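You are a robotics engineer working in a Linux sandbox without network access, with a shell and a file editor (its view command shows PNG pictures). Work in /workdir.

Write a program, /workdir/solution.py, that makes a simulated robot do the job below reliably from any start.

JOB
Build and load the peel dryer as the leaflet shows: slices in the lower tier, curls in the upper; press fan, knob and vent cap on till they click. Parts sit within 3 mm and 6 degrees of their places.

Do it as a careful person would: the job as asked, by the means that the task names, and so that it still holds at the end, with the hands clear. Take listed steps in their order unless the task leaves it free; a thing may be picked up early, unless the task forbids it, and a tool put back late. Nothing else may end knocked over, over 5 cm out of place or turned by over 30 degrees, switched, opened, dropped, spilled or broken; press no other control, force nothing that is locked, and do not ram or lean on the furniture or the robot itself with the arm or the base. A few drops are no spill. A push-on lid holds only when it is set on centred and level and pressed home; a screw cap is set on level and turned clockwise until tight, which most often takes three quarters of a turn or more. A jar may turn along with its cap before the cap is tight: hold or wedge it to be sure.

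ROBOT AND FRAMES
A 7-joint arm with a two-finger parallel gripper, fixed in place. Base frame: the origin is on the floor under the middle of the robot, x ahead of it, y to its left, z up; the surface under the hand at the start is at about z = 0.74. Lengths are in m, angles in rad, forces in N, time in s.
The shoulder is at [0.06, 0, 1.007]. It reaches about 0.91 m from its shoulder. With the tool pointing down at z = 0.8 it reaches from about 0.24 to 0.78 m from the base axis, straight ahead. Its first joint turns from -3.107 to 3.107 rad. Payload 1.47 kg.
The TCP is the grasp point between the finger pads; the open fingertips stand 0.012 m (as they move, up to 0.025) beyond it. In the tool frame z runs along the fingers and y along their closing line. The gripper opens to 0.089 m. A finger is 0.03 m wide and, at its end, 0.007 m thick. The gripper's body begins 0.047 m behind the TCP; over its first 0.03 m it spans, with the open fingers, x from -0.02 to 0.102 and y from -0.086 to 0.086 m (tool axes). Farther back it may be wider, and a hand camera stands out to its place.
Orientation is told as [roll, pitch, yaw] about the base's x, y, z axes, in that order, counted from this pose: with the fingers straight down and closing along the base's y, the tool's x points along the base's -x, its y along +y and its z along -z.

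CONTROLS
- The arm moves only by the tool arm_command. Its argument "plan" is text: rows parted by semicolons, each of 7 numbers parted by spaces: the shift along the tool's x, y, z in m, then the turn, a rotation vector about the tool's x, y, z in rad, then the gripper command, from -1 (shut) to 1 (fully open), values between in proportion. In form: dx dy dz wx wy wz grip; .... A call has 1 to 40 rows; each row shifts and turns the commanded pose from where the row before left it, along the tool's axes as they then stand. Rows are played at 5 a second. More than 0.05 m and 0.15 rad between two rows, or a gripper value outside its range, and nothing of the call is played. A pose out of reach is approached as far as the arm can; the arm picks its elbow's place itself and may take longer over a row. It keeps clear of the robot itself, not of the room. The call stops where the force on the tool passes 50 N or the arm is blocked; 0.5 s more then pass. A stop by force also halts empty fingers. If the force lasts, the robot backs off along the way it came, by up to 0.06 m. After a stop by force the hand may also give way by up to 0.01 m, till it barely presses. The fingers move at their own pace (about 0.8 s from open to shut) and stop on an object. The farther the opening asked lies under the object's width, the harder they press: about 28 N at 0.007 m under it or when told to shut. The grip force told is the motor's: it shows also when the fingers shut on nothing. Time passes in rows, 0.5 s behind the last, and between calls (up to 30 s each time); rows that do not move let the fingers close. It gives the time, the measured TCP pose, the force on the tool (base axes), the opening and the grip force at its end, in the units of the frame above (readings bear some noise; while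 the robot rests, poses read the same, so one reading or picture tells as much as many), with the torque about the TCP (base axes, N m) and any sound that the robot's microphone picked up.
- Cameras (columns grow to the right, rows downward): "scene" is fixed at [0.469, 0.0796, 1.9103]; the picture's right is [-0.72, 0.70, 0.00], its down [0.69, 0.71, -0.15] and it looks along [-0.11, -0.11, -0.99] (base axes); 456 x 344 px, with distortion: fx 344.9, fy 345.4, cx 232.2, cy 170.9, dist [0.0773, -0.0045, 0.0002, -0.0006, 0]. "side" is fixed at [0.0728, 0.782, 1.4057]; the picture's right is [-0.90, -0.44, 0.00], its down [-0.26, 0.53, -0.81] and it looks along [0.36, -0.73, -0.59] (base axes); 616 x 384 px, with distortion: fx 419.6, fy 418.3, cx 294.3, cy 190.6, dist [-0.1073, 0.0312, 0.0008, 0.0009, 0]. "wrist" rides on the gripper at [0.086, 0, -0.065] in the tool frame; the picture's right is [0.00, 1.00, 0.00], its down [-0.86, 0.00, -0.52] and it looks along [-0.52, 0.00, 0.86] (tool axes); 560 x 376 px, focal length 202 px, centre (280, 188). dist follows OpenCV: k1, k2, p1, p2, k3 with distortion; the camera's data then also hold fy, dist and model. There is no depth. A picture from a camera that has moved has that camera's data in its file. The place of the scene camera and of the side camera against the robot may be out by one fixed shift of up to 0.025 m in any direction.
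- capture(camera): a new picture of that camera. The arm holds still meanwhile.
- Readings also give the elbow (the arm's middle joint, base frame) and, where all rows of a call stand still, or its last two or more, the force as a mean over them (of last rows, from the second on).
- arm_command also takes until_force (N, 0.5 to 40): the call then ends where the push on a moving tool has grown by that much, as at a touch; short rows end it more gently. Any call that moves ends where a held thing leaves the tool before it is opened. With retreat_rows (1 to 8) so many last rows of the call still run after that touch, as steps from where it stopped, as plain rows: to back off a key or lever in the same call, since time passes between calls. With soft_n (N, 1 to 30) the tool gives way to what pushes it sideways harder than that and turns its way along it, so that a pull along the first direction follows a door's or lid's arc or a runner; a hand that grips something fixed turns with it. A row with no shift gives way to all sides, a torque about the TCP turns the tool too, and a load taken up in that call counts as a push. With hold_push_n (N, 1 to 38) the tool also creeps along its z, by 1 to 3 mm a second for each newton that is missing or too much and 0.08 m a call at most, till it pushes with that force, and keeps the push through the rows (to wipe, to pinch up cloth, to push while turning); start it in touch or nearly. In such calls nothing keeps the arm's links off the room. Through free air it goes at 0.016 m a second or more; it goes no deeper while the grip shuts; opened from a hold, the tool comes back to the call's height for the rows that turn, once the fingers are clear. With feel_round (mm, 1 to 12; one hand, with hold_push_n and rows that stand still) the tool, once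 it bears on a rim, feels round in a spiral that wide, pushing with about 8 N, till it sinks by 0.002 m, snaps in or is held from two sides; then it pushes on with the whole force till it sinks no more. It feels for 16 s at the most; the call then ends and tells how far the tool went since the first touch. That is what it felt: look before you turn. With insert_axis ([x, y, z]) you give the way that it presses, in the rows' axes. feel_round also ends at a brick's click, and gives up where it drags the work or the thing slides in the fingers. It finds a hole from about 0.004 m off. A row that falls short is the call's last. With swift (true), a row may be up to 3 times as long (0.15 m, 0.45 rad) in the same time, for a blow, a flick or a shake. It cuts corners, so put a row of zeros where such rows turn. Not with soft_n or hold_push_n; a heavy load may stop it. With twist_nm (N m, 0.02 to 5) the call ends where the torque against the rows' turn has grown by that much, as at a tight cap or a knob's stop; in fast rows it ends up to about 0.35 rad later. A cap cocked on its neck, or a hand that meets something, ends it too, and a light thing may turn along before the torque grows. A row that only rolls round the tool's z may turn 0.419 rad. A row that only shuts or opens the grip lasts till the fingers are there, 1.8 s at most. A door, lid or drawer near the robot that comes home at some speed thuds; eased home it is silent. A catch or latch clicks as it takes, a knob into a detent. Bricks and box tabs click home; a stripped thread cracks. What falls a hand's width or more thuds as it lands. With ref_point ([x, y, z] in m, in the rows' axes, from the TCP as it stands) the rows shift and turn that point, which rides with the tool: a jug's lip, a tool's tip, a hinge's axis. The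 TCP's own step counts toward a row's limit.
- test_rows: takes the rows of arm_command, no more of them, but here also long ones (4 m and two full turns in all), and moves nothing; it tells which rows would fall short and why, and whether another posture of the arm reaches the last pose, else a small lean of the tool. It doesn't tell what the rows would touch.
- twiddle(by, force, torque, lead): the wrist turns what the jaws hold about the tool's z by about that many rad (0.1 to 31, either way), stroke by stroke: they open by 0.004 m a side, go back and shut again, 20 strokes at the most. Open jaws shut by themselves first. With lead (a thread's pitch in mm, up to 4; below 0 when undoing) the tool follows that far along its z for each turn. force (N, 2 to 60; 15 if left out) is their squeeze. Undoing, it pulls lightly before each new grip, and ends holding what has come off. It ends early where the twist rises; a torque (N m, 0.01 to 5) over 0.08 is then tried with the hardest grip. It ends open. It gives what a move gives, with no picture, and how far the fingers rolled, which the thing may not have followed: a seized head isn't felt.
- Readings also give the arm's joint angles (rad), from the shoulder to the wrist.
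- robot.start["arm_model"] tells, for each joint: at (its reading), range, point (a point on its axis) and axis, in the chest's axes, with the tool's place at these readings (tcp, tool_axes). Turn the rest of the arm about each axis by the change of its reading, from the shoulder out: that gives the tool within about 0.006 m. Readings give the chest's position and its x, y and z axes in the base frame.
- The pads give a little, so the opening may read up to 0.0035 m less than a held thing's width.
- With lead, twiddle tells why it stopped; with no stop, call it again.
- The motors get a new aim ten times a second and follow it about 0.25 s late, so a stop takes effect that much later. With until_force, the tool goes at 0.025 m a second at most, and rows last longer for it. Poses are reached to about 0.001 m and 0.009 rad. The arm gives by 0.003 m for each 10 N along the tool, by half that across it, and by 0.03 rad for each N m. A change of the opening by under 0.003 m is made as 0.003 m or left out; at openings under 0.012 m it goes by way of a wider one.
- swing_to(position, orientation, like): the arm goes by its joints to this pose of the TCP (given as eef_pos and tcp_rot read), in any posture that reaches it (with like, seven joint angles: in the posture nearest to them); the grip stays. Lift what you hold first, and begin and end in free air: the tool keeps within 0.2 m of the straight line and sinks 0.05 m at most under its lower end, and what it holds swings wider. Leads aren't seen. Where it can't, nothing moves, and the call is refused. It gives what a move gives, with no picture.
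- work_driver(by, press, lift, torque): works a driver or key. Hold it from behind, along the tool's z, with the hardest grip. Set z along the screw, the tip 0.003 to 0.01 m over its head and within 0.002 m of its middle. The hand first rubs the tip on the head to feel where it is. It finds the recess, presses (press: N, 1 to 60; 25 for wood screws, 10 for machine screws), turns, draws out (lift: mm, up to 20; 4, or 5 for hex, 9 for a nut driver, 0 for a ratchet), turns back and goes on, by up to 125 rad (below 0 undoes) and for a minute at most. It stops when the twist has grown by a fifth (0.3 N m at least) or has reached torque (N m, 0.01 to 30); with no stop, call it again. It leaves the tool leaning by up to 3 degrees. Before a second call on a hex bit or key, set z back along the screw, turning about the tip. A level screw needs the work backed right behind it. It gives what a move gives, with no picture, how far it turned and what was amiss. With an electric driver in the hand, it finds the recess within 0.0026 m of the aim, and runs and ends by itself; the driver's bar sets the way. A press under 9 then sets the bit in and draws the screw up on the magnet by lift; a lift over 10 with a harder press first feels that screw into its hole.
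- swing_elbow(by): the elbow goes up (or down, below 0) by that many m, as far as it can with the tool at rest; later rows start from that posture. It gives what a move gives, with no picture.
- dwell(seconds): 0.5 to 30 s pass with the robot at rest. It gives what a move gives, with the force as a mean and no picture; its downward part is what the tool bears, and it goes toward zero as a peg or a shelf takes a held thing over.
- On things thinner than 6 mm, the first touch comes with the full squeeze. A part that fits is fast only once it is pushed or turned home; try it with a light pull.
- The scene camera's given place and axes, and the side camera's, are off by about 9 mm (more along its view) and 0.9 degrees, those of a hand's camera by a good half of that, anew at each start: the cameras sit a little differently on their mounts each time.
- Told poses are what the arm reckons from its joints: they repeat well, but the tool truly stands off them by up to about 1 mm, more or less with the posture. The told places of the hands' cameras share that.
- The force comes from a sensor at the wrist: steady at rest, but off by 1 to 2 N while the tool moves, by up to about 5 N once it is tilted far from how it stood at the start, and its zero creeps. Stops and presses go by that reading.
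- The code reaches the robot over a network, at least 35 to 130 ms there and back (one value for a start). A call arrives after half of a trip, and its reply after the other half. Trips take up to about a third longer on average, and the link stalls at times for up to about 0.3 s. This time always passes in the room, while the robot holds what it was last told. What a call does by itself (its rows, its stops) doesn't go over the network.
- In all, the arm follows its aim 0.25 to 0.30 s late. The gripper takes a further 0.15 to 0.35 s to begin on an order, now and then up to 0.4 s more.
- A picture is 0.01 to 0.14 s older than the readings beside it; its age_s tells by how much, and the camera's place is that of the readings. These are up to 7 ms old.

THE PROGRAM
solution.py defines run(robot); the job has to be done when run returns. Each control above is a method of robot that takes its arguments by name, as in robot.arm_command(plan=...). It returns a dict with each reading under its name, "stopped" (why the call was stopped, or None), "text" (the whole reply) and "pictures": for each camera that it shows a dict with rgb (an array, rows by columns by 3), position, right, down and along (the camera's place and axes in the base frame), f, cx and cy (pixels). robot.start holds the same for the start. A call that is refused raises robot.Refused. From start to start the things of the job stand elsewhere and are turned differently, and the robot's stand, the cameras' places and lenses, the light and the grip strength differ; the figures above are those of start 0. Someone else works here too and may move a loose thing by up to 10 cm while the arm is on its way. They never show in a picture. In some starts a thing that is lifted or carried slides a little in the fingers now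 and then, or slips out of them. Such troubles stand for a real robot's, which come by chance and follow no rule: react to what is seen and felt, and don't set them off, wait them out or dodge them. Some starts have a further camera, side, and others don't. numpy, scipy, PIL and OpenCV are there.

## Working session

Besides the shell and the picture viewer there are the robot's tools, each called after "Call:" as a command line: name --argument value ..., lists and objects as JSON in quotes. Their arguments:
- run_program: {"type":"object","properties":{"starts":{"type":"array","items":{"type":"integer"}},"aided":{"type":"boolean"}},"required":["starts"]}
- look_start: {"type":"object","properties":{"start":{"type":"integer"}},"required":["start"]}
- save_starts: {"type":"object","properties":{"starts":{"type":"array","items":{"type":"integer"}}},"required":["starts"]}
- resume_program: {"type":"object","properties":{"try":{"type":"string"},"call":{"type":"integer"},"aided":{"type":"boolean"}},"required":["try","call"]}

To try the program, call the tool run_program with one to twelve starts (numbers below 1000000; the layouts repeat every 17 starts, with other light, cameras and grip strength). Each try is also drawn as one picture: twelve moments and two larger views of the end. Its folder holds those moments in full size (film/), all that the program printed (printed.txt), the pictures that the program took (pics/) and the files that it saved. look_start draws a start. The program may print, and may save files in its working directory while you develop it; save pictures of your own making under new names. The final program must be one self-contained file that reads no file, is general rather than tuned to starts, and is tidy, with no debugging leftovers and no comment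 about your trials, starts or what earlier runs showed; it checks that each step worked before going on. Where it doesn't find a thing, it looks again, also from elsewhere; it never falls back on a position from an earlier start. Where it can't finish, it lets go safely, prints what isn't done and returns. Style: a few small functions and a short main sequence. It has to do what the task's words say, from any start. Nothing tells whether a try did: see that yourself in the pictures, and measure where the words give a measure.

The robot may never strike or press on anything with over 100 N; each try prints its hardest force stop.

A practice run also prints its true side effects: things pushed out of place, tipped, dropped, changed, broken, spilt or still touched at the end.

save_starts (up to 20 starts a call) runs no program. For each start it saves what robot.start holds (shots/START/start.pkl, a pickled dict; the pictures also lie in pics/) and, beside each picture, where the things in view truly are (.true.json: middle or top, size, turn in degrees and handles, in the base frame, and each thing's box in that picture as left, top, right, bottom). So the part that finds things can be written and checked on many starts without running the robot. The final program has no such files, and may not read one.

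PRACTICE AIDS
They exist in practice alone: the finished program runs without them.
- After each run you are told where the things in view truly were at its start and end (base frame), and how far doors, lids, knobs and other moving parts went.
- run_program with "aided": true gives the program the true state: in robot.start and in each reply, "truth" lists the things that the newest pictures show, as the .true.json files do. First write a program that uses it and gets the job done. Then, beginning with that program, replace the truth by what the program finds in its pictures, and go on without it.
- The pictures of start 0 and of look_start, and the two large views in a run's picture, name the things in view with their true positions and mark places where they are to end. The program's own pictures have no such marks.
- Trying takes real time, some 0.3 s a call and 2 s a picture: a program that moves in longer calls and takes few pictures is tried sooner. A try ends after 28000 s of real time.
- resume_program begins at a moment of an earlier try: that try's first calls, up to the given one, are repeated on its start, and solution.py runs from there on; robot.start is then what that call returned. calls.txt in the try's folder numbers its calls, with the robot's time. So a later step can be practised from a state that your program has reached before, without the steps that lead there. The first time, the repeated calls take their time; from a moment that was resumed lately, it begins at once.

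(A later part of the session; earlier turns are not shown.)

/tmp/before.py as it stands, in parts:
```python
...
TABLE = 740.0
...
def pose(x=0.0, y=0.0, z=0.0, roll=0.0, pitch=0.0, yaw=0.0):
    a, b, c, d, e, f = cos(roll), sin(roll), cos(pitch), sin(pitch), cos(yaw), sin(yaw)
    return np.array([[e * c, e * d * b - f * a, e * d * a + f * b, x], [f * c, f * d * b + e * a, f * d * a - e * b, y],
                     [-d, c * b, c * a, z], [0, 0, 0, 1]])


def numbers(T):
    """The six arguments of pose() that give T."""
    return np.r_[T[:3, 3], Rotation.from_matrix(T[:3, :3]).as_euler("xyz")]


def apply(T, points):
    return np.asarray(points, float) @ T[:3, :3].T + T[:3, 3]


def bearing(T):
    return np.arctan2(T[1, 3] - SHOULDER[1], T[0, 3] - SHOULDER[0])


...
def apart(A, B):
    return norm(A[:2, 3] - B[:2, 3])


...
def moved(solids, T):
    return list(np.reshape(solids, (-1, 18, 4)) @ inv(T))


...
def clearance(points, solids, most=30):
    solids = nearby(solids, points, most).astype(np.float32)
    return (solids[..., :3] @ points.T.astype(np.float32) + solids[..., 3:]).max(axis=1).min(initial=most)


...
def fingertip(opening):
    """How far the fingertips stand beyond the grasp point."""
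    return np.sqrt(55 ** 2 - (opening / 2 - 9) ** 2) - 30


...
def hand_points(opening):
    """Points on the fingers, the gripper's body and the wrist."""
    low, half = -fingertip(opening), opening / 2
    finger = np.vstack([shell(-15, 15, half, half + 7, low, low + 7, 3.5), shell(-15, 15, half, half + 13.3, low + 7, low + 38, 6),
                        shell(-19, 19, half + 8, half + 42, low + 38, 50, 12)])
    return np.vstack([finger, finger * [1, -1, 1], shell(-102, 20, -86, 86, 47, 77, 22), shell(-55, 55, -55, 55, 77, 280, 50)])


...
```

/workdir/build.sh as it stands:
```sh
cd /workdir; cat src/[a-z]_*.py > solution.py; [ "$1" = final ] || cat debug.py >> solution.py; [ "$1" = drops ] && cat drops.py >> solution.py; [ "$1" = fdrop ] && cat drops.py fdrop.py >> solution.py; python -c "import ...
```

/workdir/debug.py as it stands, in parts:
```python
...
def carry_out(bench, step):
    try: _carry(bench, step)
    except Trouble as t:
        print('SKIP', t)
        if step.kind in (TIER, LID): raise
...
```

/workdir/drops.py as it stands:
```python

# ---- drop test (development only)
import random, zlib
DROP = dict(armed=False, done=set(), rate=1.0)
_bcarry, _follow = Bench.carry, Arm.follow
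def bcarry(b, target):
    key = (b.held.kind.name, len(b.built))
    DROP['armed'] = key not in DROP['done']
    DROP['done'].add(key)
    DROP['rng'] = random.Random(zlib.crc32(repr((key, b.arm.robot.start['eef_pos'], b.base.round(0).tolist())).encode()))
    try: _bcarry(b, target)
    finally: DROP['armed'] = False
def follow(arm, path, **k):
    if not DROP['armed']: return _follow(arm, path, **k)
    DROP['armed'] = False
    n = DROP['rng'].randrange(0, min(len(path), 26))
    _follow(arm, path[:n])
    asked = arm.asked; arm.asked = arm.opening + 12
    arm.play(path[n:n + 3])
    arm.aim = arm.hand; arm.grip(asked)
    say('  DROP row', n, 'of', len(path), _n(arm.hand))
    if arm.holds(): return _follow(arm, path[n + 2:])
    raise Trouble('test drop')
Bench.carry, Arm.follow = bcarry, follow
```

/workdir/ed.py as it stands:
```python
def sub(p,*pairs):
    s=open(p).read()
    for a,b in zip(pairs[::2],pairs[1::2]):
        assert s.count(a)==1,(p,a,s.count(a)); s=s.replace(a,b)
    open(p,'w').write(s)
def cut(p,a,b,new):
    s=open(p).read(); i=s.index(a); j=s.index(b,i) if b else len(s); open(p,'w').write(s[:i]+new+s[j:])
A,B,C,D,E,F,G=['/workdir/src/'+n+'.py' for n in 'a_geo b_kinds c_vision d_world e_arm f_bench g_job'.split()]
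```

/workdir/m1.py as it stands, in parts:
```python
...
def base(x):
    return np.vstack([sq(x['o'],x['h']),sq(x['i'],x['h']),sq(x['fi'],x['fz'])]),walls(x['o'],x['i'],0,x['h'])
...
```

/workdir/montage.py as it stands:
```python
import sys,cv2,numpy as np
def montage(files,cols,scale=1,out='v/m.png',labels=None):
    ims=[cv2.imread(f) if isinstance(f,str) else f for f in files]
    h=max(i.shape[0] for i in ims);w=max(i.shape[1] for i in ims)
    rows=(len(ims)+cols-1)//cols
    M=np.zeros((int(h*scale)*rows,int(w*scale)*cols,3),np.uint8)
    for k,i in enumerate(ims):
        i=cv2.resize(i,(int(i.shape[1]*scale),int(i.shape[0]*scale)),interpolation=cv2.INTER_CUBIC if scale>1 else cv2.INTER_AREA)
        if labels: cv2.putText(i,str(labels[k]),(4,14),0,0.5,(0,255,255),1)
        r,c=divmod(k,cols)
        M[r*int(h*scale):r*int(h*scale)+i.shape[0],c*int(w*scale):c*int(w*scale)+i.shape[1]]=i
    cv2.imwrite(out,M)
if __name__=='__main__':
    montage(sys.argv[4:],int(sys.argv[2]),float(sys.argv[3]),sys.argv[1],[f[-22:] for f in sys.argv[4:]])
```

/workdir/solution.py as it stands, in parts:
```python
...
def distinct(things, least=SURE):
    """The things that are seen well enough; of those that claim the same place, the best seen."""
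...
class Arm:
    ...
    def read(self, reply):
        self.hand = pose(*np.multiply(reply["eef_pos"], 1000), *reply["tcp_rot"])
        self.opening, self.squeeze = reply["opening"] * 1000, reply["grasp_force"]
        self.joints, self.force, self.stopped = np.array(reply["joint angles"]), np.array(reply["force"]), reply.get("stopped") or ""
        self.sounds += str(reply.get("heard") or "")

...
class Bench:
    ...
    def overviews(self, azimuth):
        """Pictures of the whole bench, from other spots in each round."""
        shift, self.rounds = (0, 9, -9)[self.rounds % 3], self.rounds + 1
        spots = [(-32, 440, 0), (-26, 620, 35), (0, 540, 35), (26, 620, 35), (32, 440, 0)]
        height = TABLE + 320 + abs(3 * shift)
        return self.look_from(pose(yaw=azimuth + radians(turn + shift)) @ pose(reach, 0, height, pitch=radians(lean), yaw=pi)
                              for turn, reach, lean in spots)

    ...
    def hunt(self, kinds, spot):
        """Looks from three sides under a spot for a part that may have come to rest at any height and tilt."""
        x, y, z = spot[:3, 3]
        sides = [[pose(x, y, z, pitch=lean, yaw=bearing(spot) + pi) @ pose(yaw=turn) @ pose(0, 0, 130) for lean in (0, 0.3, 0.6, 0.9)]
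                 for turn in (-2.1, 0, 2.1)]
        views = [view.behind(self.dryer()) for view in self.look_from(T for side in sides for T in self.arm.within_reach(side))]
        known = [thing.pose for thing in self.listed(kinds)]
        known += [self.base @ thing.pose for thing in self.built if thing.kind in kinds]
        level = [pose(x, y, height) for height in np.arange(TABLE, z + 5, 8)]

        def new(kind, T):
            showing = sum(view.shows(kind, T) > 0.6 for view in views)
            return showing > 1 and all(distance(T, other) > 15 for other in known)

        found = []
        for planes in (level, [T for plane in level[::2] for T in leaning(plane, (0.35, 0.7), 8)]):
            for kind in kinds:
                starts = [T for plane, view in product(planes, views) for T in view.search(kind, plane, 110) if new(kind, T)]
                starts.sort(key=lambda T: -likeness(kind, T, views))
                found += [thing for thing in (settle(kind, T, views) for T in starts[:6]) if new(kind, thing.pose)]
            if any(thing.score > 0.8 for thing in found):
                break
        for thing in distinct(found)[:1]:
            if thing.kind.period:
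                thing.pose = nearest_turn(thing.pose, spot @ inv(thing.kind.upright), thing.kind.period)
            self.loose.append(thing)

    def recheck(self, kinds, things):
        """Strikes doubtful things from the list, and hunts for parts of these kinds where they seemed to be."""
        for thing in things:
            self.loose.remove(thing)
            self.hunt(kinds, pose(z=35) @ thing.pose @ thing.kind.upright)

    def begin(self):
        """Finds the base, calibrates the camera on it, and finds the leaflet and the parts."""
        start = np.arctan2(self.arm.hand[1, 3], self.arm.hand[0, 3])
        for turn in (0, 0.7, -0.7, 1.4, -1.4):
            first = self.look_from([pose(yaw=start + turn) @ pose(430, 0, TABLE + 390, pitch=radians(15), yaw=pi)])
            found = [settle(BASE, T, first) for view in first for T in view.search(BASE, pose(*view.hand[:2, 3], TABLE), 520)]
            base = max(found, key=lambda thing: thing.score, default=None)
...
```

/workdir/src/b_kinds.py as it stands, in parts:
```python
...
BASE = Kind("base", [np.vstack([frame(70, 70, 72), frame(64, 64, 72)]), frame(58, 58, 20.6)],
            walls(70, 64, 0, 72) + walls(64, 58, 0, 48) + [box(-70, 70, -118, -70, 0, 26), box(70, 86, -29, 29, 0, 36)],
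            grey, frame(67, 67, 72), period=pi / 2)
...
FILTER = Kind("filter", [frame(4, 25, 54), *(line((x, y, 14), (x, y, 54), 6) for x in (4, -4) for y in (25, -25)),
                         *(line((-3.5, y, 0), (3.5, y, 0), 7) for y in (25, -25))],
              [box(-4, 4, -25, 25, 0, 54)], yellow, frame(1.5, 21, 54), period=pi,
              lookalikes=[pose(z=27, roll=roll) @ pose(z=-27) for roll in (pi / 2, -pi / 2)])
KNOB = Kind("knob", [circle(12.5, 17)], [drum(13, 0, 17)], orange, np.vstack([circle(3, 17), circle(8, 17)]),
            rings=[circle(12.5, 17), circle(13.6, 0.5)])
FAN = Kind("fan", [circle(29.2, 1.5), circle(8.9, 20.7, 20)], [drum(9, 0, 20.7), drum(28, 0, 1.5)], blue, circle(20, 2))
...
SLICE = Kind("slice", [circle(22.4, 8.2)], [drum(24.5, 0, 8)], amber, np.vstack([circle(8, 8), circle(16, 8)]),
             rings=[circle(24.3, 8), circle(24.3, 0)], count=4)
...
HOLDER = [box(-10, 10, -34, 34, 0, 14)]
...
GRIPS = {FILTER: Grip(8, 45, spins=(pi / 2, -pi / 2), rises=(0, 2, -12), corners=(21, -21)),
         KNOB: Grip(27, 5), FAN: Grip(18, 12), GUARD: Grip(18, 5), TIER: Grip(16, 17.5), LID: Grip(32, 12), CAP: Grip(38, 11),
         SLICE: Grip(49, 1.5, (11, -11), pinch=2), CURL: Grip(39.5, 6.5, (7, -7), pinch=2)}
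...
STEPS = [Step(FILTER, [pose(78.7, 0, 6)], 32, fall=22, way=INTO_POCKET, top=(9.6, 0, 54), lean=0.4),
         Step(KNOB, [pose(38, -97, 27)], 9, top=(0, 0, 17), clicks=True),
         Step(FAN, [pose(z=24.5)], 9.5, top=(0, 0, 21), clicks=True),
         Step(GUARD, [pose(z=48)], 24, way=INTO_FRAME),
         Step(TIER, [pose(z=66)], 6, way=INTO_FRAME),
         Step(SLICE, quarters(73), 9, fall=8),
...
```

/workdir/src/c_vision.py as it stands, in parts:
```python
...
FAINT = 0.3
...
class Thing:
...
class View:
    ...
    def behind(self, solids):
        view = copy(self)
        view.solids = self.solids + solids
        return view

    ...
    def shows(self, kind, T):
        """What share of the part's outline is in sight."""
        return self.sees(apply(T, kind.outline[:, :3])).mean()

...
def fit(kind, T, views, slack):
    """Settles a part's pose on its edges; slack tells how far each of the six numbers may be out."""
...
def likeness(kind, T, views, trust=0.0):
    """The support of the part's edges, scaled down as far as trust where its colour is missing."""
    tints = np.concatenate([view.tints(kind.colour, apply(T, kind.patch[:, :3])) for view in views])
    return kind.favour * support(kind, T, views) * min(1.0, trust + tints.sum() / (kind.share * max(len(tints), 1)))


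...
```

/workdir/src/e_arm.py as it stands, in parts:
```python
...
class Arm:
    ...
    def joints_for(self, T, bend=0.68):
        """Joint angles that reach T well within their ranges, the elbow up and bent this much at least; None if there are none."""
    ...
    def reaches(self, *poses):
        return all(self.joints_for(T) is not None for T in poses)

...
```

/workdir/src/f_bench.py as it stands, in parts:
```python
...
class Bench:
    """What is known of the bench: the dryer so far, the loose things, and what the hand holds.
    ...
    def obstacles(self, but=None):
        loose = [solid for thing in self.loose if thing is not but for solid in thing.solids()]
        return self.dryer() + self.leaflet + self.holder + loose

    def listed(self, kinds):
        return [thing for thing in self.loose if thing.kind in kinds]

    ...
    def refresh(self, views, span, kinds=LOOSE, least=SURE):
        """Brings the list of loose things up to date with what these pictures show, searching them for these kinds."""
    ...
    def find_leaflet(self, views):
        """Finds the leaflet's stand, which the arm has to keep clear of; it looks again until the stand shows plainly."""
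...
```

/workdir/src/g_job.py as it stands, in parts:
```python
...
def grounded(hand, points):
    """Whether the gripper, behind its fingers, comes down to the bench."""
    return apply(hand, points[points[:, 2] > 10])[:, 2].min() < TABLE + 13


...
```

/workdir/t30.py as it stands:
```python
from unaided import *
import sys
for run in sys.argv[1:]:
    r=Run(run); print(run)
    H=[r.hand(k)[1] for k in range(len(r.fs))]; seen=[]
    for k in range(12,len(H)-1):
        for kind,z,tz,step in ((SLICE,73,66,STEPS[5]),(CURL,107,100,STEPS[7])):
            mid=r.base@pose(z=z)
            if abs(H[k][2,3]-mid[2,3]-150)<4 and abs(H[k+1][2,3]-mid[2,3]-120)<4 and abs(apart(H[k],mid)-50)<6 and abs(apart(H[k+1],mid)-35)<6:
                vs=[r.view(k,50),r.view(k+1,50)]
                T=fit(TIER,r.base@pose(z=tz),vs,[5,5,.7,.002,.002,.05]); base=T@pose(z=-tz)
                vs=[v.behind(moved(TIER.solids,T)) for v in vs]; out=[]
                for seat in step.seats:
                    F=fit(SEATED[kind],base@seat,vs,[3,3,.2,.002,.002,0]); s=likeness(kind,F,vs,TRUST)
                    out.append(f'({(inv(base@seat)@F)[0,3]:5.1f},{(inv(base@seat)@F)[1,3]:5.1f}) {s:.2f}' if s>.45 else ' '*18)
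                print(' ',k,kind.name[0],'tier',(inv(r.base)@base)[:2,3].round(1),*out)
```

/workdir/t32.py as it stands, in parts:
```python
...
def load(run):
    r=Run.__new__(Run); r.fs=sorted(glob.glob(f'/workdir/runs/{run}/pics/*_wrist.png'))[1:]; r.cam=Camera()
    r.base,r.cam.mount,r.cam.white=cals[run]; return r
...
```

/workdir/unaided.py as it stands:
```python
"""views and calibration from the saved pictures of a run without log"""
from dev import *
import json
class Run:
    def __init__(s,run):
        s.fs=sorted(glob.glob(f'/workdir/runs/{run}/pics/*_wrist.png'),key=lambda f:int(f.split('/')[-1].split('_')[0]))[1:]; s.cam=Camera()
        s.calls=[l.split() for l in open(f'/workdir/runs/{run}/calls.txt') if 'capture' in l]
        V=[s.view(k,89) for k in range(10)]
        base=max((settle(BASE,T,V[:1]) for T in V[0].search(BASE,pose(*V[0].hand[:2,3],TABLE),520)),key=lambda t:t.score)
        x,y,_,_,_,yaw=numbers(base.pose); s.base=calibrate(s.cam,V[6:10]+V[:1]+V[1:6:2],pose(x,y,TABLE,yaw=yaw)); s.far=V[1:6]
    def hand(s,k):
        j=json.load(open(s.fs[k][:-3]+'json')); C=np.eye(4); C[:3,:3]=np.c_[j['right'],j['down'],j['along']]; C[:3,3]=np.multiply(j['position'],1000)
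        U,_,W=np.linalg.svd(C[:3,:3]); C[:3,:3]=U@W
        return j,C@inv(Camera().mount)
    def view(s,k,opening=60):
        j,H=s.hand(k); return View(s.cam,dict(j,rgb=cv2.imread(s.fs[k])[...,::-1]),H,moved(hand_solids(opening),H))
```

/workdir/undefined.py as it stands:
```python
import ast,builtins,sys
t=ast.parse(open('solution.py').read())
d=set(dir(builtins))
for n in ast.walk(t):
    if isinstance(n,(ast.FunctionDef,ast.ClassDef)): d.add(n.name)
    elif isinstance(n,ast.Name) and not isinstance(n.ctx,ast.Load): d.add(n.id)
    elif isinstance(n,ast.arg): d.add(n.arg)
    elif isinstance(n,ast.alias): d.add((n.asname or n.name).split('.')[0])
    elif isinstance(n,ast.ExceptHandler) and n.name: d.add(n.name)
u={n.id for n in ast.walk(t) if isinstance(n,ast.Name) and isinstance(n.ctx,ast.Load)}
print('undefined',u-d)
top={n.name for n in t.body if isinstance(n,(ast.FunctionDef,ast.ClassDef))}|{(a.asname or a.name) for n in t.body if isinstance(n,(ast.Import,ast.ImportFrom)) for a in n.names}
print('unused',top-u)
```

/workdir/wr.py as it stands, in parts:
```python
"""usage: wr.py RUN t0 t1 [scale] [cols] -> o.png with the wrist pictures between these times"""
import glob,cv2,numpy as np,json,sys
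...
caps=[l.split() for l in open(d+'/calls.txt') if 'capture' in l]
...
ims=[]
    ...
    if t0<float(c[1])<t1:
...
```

```bash
cd /workdir && cat > t50.py <<'E'
from unaided import *
r=Run('082_start243')
class Rb: start=pickle.load(open('shots/243/start.pkl','rb'))
b=Bench(Rb()); b.base,b.camera=r.base,r.cam; b.footing=b.base; b.built=[Thing(BASE,np.eye(4))]; b.find_leaflet(r.far); b.refresh([v.behind(b.leaflet) for v in r.far],400)
b.holder=[s for t in b.loose if t.kind is FILTER for s in moved(HOLDER,t.pose)]
spots = [pose(*(p.pose + q.pose)[:2, 3] / 2, TABLE) for p, q in combinations_with_replacement(b.loose, 2)]
b.spots = [spot for spot in spots if all(apart(spot, thing.pose) > 50 for thing in b.loose if thing.kind is SLICE)]
b.loose=[t for t in b.loose if t.kind not in (FILTER,KNOB,FAN)]
pickle.dump(dict(leaflet=b.leaflet,holder=b.holder,spots=b.spots,base=b.base,loose=[(t.kind.name,t.pose) for t in b.loose]),open('b243.pkl','wb'))
print(np.round(b.leaflet[0][[0,1,2,3,4,17]],2))
ks=[k for k,c in enumerate(r.calls) if 280<float(c[1])<300]
b.refresh([r.view(k).behind(b.leaflet) for k in ks],400,STEPS[2].forms,FAINT)
print([(t.kind.name,numbers(t.pose).round(1),round(t.score,2)) for t in b.listed(STEPS[2].forms)])
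for k,c in enumerate(r.calls):
    if 245<float(c[1])<480: print(k,c[:2],numbers(r.hand(k)[1]).round(1)[:3],end='; ')
E
timeout 560 python t50.py; python wr.py 082_start243 245 300 0.5 4; cat leaf082.txt
```

```text
[[  -0.71    0.7    -0.   -174.6 ]
 [  -0.01   -0.01    1.   -987.4 ]
 [  -0.7    -0.71   -0.02  705.13]
 [   0.71   -0.7     0.   -245.4 ]
 [   0.01    0.01   -1.    727.4 ]
 [  -0.61   -0.62    0.5   227.08]]
[('fan', array([834.3, 385.9, 739.5,   0. ,  -0. ,   0. ]), np.float64(0.85))]
18 ['136', '251.1'] [801.3 271.6 936.6]; 19 ['140', '256.9'] [803.  274.3 820. ]; 20 ['143', '259.6'] [781.9 273.5 900.9]; 21 ['146', '264.0'] [782.  274.1 901.1]; 22 ['149', '268.5'] [781.9 273.5 901. ]; 23 ['155', '279.0'] [350.  312.1 914.1]; 24 ['158', '281.7'] [407.4 374.6 884.2]; 25 ['161', '286.4'] [ 415.8  145.5 1087. ]; 26 ['164', '289.5'] [ 560.8  265.3 1087.1]; 27 ['167', '292.3'] [ 337.6  421.7 1087.2]; 28 ['170', '295.7'] [ 138.4  604.3 1086.8]; 29 ['173', '299.5'] [  51.3  436.8 1087.2]; 30 ['176', '307.2'] [382.9 348.7 944.8]; 31 ['179', '311.6'] [383.3 348.4 944.5]; 32 ['182', '316.1'] [383.5 348.3 944.2]; 33 ['188', '330.3'] [349.5 311.8 914.3]; 34 ['191', '332.8'] [407.3 374.3 884.5]; 35 ['194', '336.8'] [ 441.1   10.9 1087.1]; 36 ['197', '340.7'] [ 615.1   79.4 1086.9]; 37 ['200', '343.4'] [ 451.4  296.  1087.1]; 38 ['203', '346.2'] [ 316.7  533.4 1086.8]; 39 ['206', '349.4'] [ 183.9  399.3 1086.3]; 40 ['209', '357.0'] [383.9 348.7 944.4]; 41 ['212', '361.5'] [383.3 349.2 944.5]; 42 ['215', '365.9'] [383.9 348.6 944.3]; 43 ['221', '380.2'] [349.5 312.  914.3]; 44 ['224', '382.7'] [407.5 374.  884.3]; 45 ['227', '385.9'] [ 433.7   78.5 1060. ]; 46 ['230', '389.0'] [ 595.7  173.8 1059.7]; 47 ['233', '391.6'] [ 400.   363.6 1060. ]; 48 ['236', '395.0'] [ 231.1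  575.3 1059.8]; 49 ['239', '398.9'] [ 119.8  423.6 1059.6]; 50 ['242', '406.8'] [384.  349.5 944.4]; 51 ['245', '411.2'] [383.8 349.4 944.4]; 52 ['248', '415.7'] [383.9 349.3 944.3]; 53 ['253', '430.6'] [768.4 353.2 882.9]; 54 ['259', '441.1'] [349.9 312.2 914.2]; 55 ['262', '443.6'] [407.9 374.7 884.4]; 56 ['265', '447.0'] [ 416.   145.7 1086.8]; 57 ['268', '450.1'] [ 561.2  265.7 1086.9]; 58 ['271', '453.6'] [ 339.   421.6 1087. ]; 59 ['274', '456.2'] [ 137.6  604.7 1087.4]; 60 ['277', '460.0'] [  51.4  436.7 1087. ]; 61 ['280', '468.1'] [383.5 349.  944.3]; 62 ['283', '472.5'] [383.6 348.7 944.1]; 63 ['286', '477.0'] [383.8 349.  944.4]; 12
```

View /workdir/o.png

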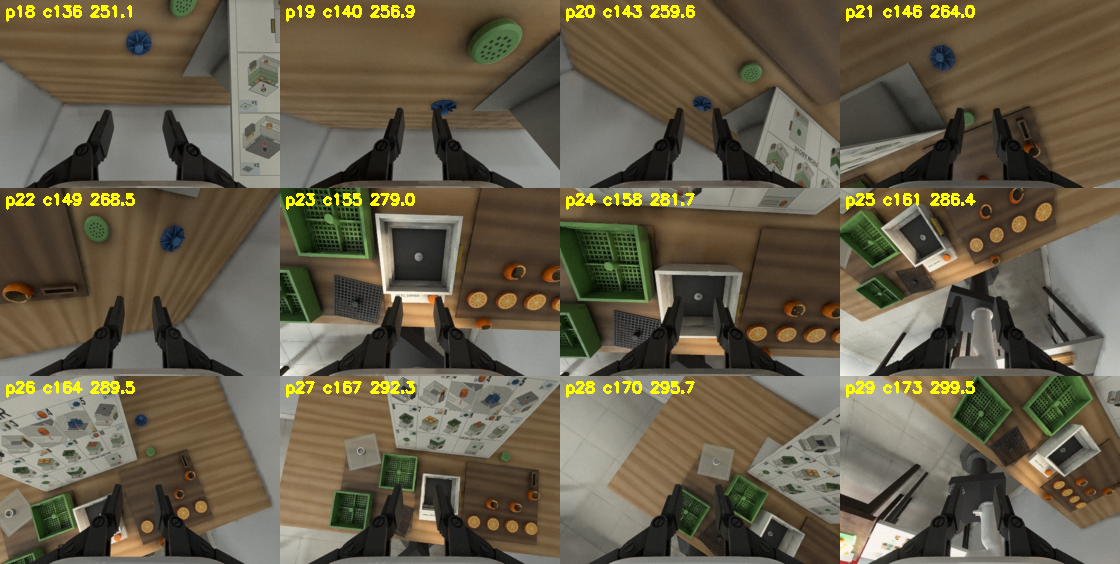

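```bash
cd /workdir && cat > t51.py <<'E'
from dev import *
S=pickle.load(open('b243.pkl','rb'))
class Rb: start=pickle.load(open('shots/243/start.pkl','rb'))
K={k.name:k for k in [*GRIPS,BASE]}
b=Bench(Rb()); b.base=b.footing=S['base']; b.built=[Thing(BASE,np.eye(4))]; b.leaflet,b.holder,b.spots=S['leaflet'],S['holder'],S['spots']; b.loose=[Thing(K[k],T) for k,T in S['loose']]
at=pose(834.3,385.9,TABLE); top=at@pose(z=24.7,yaw=bearing(at)); solids=np.array(b.obstacles()); points=hand_points(0)
print('range',b.arm.model['range'].round(2).tolist())
for lean in (0.3,0.5,0.7,0.8,0.88,0.95,1.1,1.2):
  for y in range(24):
    yaw=y*pi/12; out=[]
    for q in range(4):
        T=top@pose(-5*(lean>.9),pitch=lean,yaw=yaw)@pose(-7 if q%2 else -15,yaw=q*pi/2)@pose(z=fingertip(0))
        r=[b.arm.joints_for(T,bend=x) for x in (0.1,)][0]
        if r is not None: out.append(f'q{q} bend {r[3]:.2f} room {clearance(apply(T,points),solids):.0f}/{clearance(apply(pose(z=70)@T,points),solids):.0f} g{int(grounded(T,points))} up{int(b.arm.reaches(pose(z=70)@T))}')
    if out and max(float(o.split()[4].split('/')[0]) for o in out)>-8: print(lean,y*15,*out,sep=' | ')
E
timeout 500 python t51.py; cat leaf082.txt
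```

```text
range [[-3.05, 3.05], [-2.02, 2.06], [-3.05, 3.05], [-0.05, 3.16], [-3.05, 3.05], [-1.66, 3.11], [-3.05, 3.05]]
0.7 | 195 | q1 bend 0.52 room -32/-29 g0 up0 | q3 bend 0.52 room 14/16 g0 up0
0.8 | 195 | q0 bend 0.69 room -14/-13 g0 up1 | q1 bend 0.76 room -31/-29 g0 up1 | q2 bend 0.69 room -17/-16 g1 up1 | q3 bend 0.76 room 13/15 g0 up1
0.88 | 195 | q0 bend 0.78 room -14/-13 g0 up1 | q1 bend 0.82 room -32/-30 g1 up1 | q2 bend 0.78 room -17/-16 g1 up1 | q3 bend 0.82 room 11/15 g1 up1
0.88 | 210 | q0 bend 0.47 room -11/-11 g0 up0 | q1 bend 0.58 room -23/-23 g1 up1 | q2 bend 0.47 room -1/-1 g1 up0 | q3 bend 0.58 room 13/30 g1 up1
0.95 | 195 | q0 bend 0.84 room -16/-15 g0 up1 | q2 bend 0.84 room -18/-17 g1 up1 | q3 bend 0.87 room 5/14 g1 up1
0.95 | 210 | q0 bend 0.71 room -11/-10 g0 up1 | q2 bend 0.71 room -1/-1 g1 up1 | q3 bend 0.74 room 7/30 g1 up1
1.1 | 195 | q0 bend 0.84 room -16/-15 g0 up1 | q2 bend 0.84 room -18/-18 g1 up1 | q3 bend 0.85 room 11/13 g1 up1
1.1 | 210 | q0 bend 0.79 room -7/-6 g0 up1 | q2 bend 0.79 room 1/1 g1 up1 | q3 bend 0.81 room 12/30 g1 up1
1.2 | 195 | q0 bend 0.88 room -17/-16 g0 up1 | q2 bend 0.88 room -17/-18 g1 up1 | q3 bend 0.89 room 4/13 g1 up1
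1.2 | 210 | q0 bend 0.83 room -4/-1 g0 up1 | q2 bend 0.83 room 2/2 g1 up1 | q3 bend 0.84 room 2/28 g1 up1
```

```bash
cd /workdir && cat leaf082.txt; timeout 300 python t30.py 082_start247 | tail -8
cat > t52.py <<'E'
"""fan and knob against their seats, from the pictures taken over the dryer before the guard goes in"""
from unaided import *
import sys
for d in sorted(glob.glob(f'runs/{sys.argv[1]}_*')):
    r=Run(d[5:]); H=[r.hand(k)[1] for k in range(len(r.fs))]; out=[]
    for kind,seat,ks in ((FAN,STEPS[2].seats[0],range(10,60)),(KNOB,STEPS[1].seats[0],range(len(H)-45,len(H)))):
        best=(0,None,None)
        for k in ks:
            if k<len(H) and k>9 and apart(H[k],r.base)<130:
                v=r.view(k,60).behind(moved(BASE.solids,r.base)); T=r.base@seat
                if v.shows(kind,T)>.7:
                    F=fit(kind,T,[v],[3,3,.2,.002,.002,0]); best=max(best,(likeness(kind,F,[v]),k,apart(F,T)),key=lambda x:x[0])
        out.append(f'{kind.name} score {best[0]:.2f} off {best[2] if best[2] is None else round(best[2],1)}')
    print(d[-3:],*out,flush=True)
E
timeout 270 python t52.py 082
```

```text
243 found 0.94 in 4s end: 10 views, support 0.96, moved 0 mm 0.2 deg
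244 found 0.98 in 5s end: 13 views, support 0.95, moved 1 mm 0.1 deg
245 found 0.97 in 5s end: 14 views, support 0.96, moved 0 mm 0.1 deg
246 found 0.96 in 4s end: 10 views, support 0.99, moved 1 mm 0.1 deg
247 found 0.97 in 4s end: 14 views, support 1.00, moved 0 mm 0.1 deg
248 found 0.96 in 4s end: 9 views, support 0.98, moved 1 mm 0.3 deg
249 found 0.95 in 5s end: 8 views, support 0.96, moved 1 mm 0.1 deg
250 found 0.98 in 4s end: 9 views, support 0.99, moved 0 mm 0.0 deg
251 found 0.98 in 5s end: 11 views, support 0.99, moved 0 mm 0.3 deg
252 found 0.98 in 4s end: 8 views, support 0.98, moved 0 mm 0.3 deg
253 found 0.95 in 5s end: 12 views, support 0.94, moved 0 mm 0.2 deg
254 found 0.95 in 5s end: 7 views, support 0.96, moved 0 mm 0.2 deg
  80 c tier [-0.2  1.4]                    (  0.9,  3.0) 0.48                                      
  82 c tier [-0.4  1.4]                    (  2.1,  0.4) 0.82                                      
  84 c tier [-0.3  1.3]                    (  1.4,  0.6) 0.80                                      
  88 c tier [-0.1  1.3]                    (  1.4,  0.6) 0.79                                      
  94 c tier [-0.5  1.4]                    (  1.4,  0.6) 0.77 ( -0.1, -0.4) 0.78                   
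  100 c tier [-0.2  1.2] (  0.4,  1.7) 0.78 (  1.4,  0.6) 0.74 ( -0.1, -0.4) 0.78                   
  106 c tier [-0.4  1.3] (  0.5,  1.7) 0.77 (  1.4,  0.6) 0.78 ( -0.1, -0.4) 0.80 ( -0.2,  1.1) 0.68
  108 c tier [-0.3  1.3] ( -1.2,  1.0) 0.79 (  1.5,  0.7) 0.83 ( -0.1, -0.4) 0.78 ( -0.3,  1.1) 0.74
243 fan score 0.00 off None knob score 0.80 off 0.6
244 fan score 0.32 off 0.6 knob score 0.01 off 5.8
245 fan score 0.28 off 0.7 knob score 0.44 off 5.5
246 fan score 0.29 off 0.5 knob score 0.24 off 3.3
247 fan score 0.32 off 0.2 knob score 0.00 off None
248 fan score 0.24 off 0.3 knob score 0.05 off 3.1
249 fan score 0.29 off 0.1 knob score 0.63 off 0.7
250 fan score 0.31 off 0.4 knob score 0.43 off 3.2
251 fan score 0.32 off 0.1 knob score 0.37 off 2.9
252 fan score 0.25 off 0.3 knob score 0.20 off 2.3
253 fan score 0.32 off 0.6 knob score 0.67 off 0.6
254 fan score 0.34 off 0.6 knob score 0.69 off 0.7
```

```bash
cd /workdir
python - <<'E'
from ed import *
import glob
f=[p for p in glob.glob('src/*.py') if 'def recheck' in open(p).read()][0]
s=open(f).read()
a='''        """Looks from three sides under a spot for a part that may have come to rest at any height and tilt."""'''
b='''        """Looks from three sides under a spot for a part that may have come to rest at any height and tilt. Returns the pictures."""'''
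assert s.count(a)==1; s=s.replace(a,b)
a='''            self.loose.append(thing)

    def recheck(self, kinds, things):
        """Strikes doubtful things from the list, and hunts for parts of these kinds where they seemed to be."""
        for thing in things:
            self.loose.remove(thing)
            self.hunt(kinds, pose(z=35) @ thing.pose @ thing.kind.upright)
'''
b='''            self.loose.append(thing)
        return views

    def recheck(self, kinds, things):
        """Strikes doubtful things from the list, and hunts for parts of these kinds where they seemed to be.

        A thing that was seen well stays listed if the hand cannot get two looks at it.
        """
        for thing in things:
            self.loose.remove(thing)
            views = self.hunt(kinds, pose(z=35) @ thing.pose @ thing.kind.upright)
            if thing.score > 0.7 and sum(view.shows(thing.kind, thing.pose) > 0.6 for view in views) < 2:
                self.loose = distinct(self.loose + [thing], FAINT)
'''
assert s.count(a)==1; s=s.replace(a,b); open(f,'w').write(s)
E
grep -n "hunt" debug.py | head; awk 'length>135' src/*.py
cat > x3.py <<'E'
def main(b):
    carry_out(b, STEPS[2])
    b.overviews(np.arctan2(b.base[1, 3], b.base[0, 3]))
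E
timeout 400 python resume3.py 082_start243 2 x3.py; tail -5 solution.py; sed -n 150,160p runs/082_start243/calls.txt
```

```text
47:_wrap(Bench, 'hunt', lambda r, s, b, kinds, spot: say('    hunt', _n(spot)[:3], [(t.kind.name, _n(t.pose), round(float(t.score), 2)) for t in b.loose if not any(t is o for o in s)], 'TRUE', _near(kinds[0], spot)), lambda b, *a: list(b.loose))
    except Exception: print(traceback.format_exc()[-900:])
    finally: pickle.dump(LOG, open('log.pkl', 'wb'))
def main(b):
    carry_out(b, STEPS[2])
    b.overviews(np.arctan2(b.base[1, 3], b.base[0, 3]))
150 271.1 s arm_command
151 273.0 s arm_command
152 274.6 s arm_command
153 277.8 s swing_to
154 278.9 s dwell
155 279.0 s capture
156 280.4 s swing_to
157 281.6 s dwell
158 281.7 s capture
159 285.2 s swing_to
160 286.3 s dwell
```

Call:
resume_program --try "082_start243" --call 152

```text
start 243: the program ran to its end; ended at 474 s after 107 calls; force stops 0; side effects: none; picture: runs/084_start243/film.png
truly, at the start (base frame, m): peel dryer base middle [0.372, 0.326, 0.776], turned -44.0 degrees; air filter middle [0.742, 0.132, 0.775], turned -45.0 degrees; fan guard middle [0.175, 0.373, 0.756], turned -148.0 degrees; drying tier middle [0.066, 0.514, 0.768], turned -44.0 degrees; mandarin slice middle [0.424, 0.161, 0.759], turned -45.0 degrees; mandarin slice middle [0.48, 0.104, 0.759], turned -45.0 degrees; mandarin slice middle [0.537, 0.047, 0.759], turned -45.0 degrees; mandarin slice middle [0.593, -0.009, 0.759], turned -45.0 degrees; drying tier middle [0.307, 0.516, 0.768], turned -44.0 degrees; peel curl middle [0.394, 0.07, 0.755], turned 24.0 degrees; peel curl middle [0.532, 0.166, 0.759], turned 82.0 degrees; peel curl middle [0.601, 0.094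, 0.759], turned 128.0 degrees; peel curl middle [0.694, 0.083, 0.759], turned -168.0 degrees; dryer lid middle [0.234, 0.688, 0.759], turned 155.0 degrees; fan middle [0.818, 0.288, 0.75], turned -123.0 degrees; vent cap middle [0.716, 0.282, 0.75], turned -117.0 degrees
truly, at the end (base frame, m): peel dryer base middle [0.372, 0.326, 0.776], turned -44.0 degrees; air filter middle [0.44, 0.295, 0.773], turned -44.0 degrees; fan guard middle [0.175, 0.373, 0.756], turned -148.0 degrees; drying tier middle [0.066, 0.514, 0.768], turned -44.0 degrees; mandarin slice middle [0.424, 0.161, 0.759], turned -45.0 degrees; mandarin slice middle [0.48, 0.104, 0.759], turned -45.0 degrees; mandarin slice middle [0.537, 0.047, 0.759], turned -45.0 degrees; mandarin slice middle [0.593, -0.009, 0.759], turned -45.0 degrees; drying tier middle [0.307, 0.516, 0.768], turned -44.0 degrees; peel curl middle [0.394, 0.07, 0.755], turned 24.0 degrees; peel curl middle [0.532, 0.166, 0.759], turned 82.0 degrees; peel curl middle [0.601, 0.094, 0.759], turned 128.0 degrees; peel curl middle [0.694, 0.083, 0.759], turned -168.0 degrees; dryer lid middle [0.234, 0.688, 0.759], turned 155.0 degrees; fan middle [0.383, 0.349, 0.775], turned -32.0 degrees; vent cap middle [0.716, 0.282, 0.75], turned -117.0 degrees
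```

```bash
cd /workdir && grep -v "^      \|    pic" runs/084_start243/log.txt | cut -c1-200 | head -40; sh build.sh final; python undefined.py; cp solution.py old/final_g.py; rm -rf old/src_v16; cp -r src old/src_v16; diff old/final_f.py solution.py
```

```text
STEP fan
  take call 0
    grip plan [-2.0, -0.5, 41.2, -0.0, 30.0, -165.0] part [818.0, 288.7, 739.8, 0.0, -0.0, 0.0] cpu 1.1
    loose [('fan', 833, 385, 740, 0, 0.81), ('cap', 715, 281, 740, 0, 0.7)]
   !! plan_grip there is no way to grip the fan
    loose [('slice', 480, 104, 756, 0, 0.91), ('slice', 424, 161, 754, 0, 0.91), ('slice', 594, -9, 755, 0, 0.86), ('slice', 537, 48, 755, 0, 0.86), ('fan', 833, 385, 740, 0, 0.83), ('tier', 307, 516,
   !! plan_grip there is no way to grip the fan
    hunt [383.5, 348.9, 814.5] [] TRUE []
   !! plan_grip there is no way to grip the fan
   !! travel no clear way
   !! travel no clear way
   !! travel no clear way
    hunt [833.5, 385.2, 775.1] [] TRUE []
   !! plan_grip there is no way to grip the fan
  draw_out call 28
  slide call 28
    hunt [832.4, 325.2, 770.0] [('fan', [832.9, 326.7, 740.0, 0.0, -0.0, 0.0], 0.8)] TRUE []
    grip plan [-3.6, -3.6, 41.0, -0.0, 37.0, -135.0] part [832.9, 326.7, 740.0, 0.0, -0.0, 0.0] cpu 1.2
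    loose [('fan', 833, 327, 740, 0, 0.78)]
    grip plan [-3.6, -3.6, 41.0, -0.0, 37.0, -135.0] part [832.9, 326.7, 740.0, 0.0, -0.0, 0.0] cpu 1.2
    grip plan [-3.6, -3.6, 41.0, -0.0, 37.0, -135.0] part [832.9, 327.0, 739.8, 0.0, -0.0, 0.0] cpu 0.7
  seat_part call 59
    held [-0.0, 0.0, -0.0] [-0.1, 0.4, -0.2] 0.56 open 17.7 18.8 true 
    track base [-0.3, -0.6, 0.1, -0.0, -0.0, 0.1] 0.82
    held [-0.0, 0.0, -0.0] [-0.0, -0.1, -0.1] 0.55 open 17.7 19.1 true 
    track base [-0.0, 0.2, -0.0, 0.0, 0.0, -0.1] 0.84
    lower 0 True [1.0, -0.0, 1.4, -0.0, 0.2, -0.2]
  let_go call 71
  press_home call 74
  pressed True snap max 26.7
undefined set()
unused {'run'}
889c889
<         """Looks from three sides under a spot for a part that may have come to rest at any height and tilt."""
---
>         """Looks from three sides under a spot for a part that may have come to rest at any height and tilt. Returns the pictures."""
913a914
>         return views
916c917,920
<         """Strikes doubtful things from the list, and hunts for parts of these kinds where they seemed to be."""
---
>         """Strikes doubtful things from the list, and hunts for parts of these kinds where they seemed to be.
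> 
>         A thing that was seen well stays listed if the hand cannot get two looks at it.
>         """
919c923,925
<             self.hunt(kinds, pose(z=35) @ thing.pose @ thing.kind.upright)
---
>             views = self.hunt(kinds, pose(z=35) @ thing.pose @ thing.kind.upright)
>             if thing.score > 0.7 and sum(view.shows(thing.kind, thing.pose) > 0.6 for view in views) < 2:
>                 self.loose = distinct(self.loose + [thing], FAINT)
```

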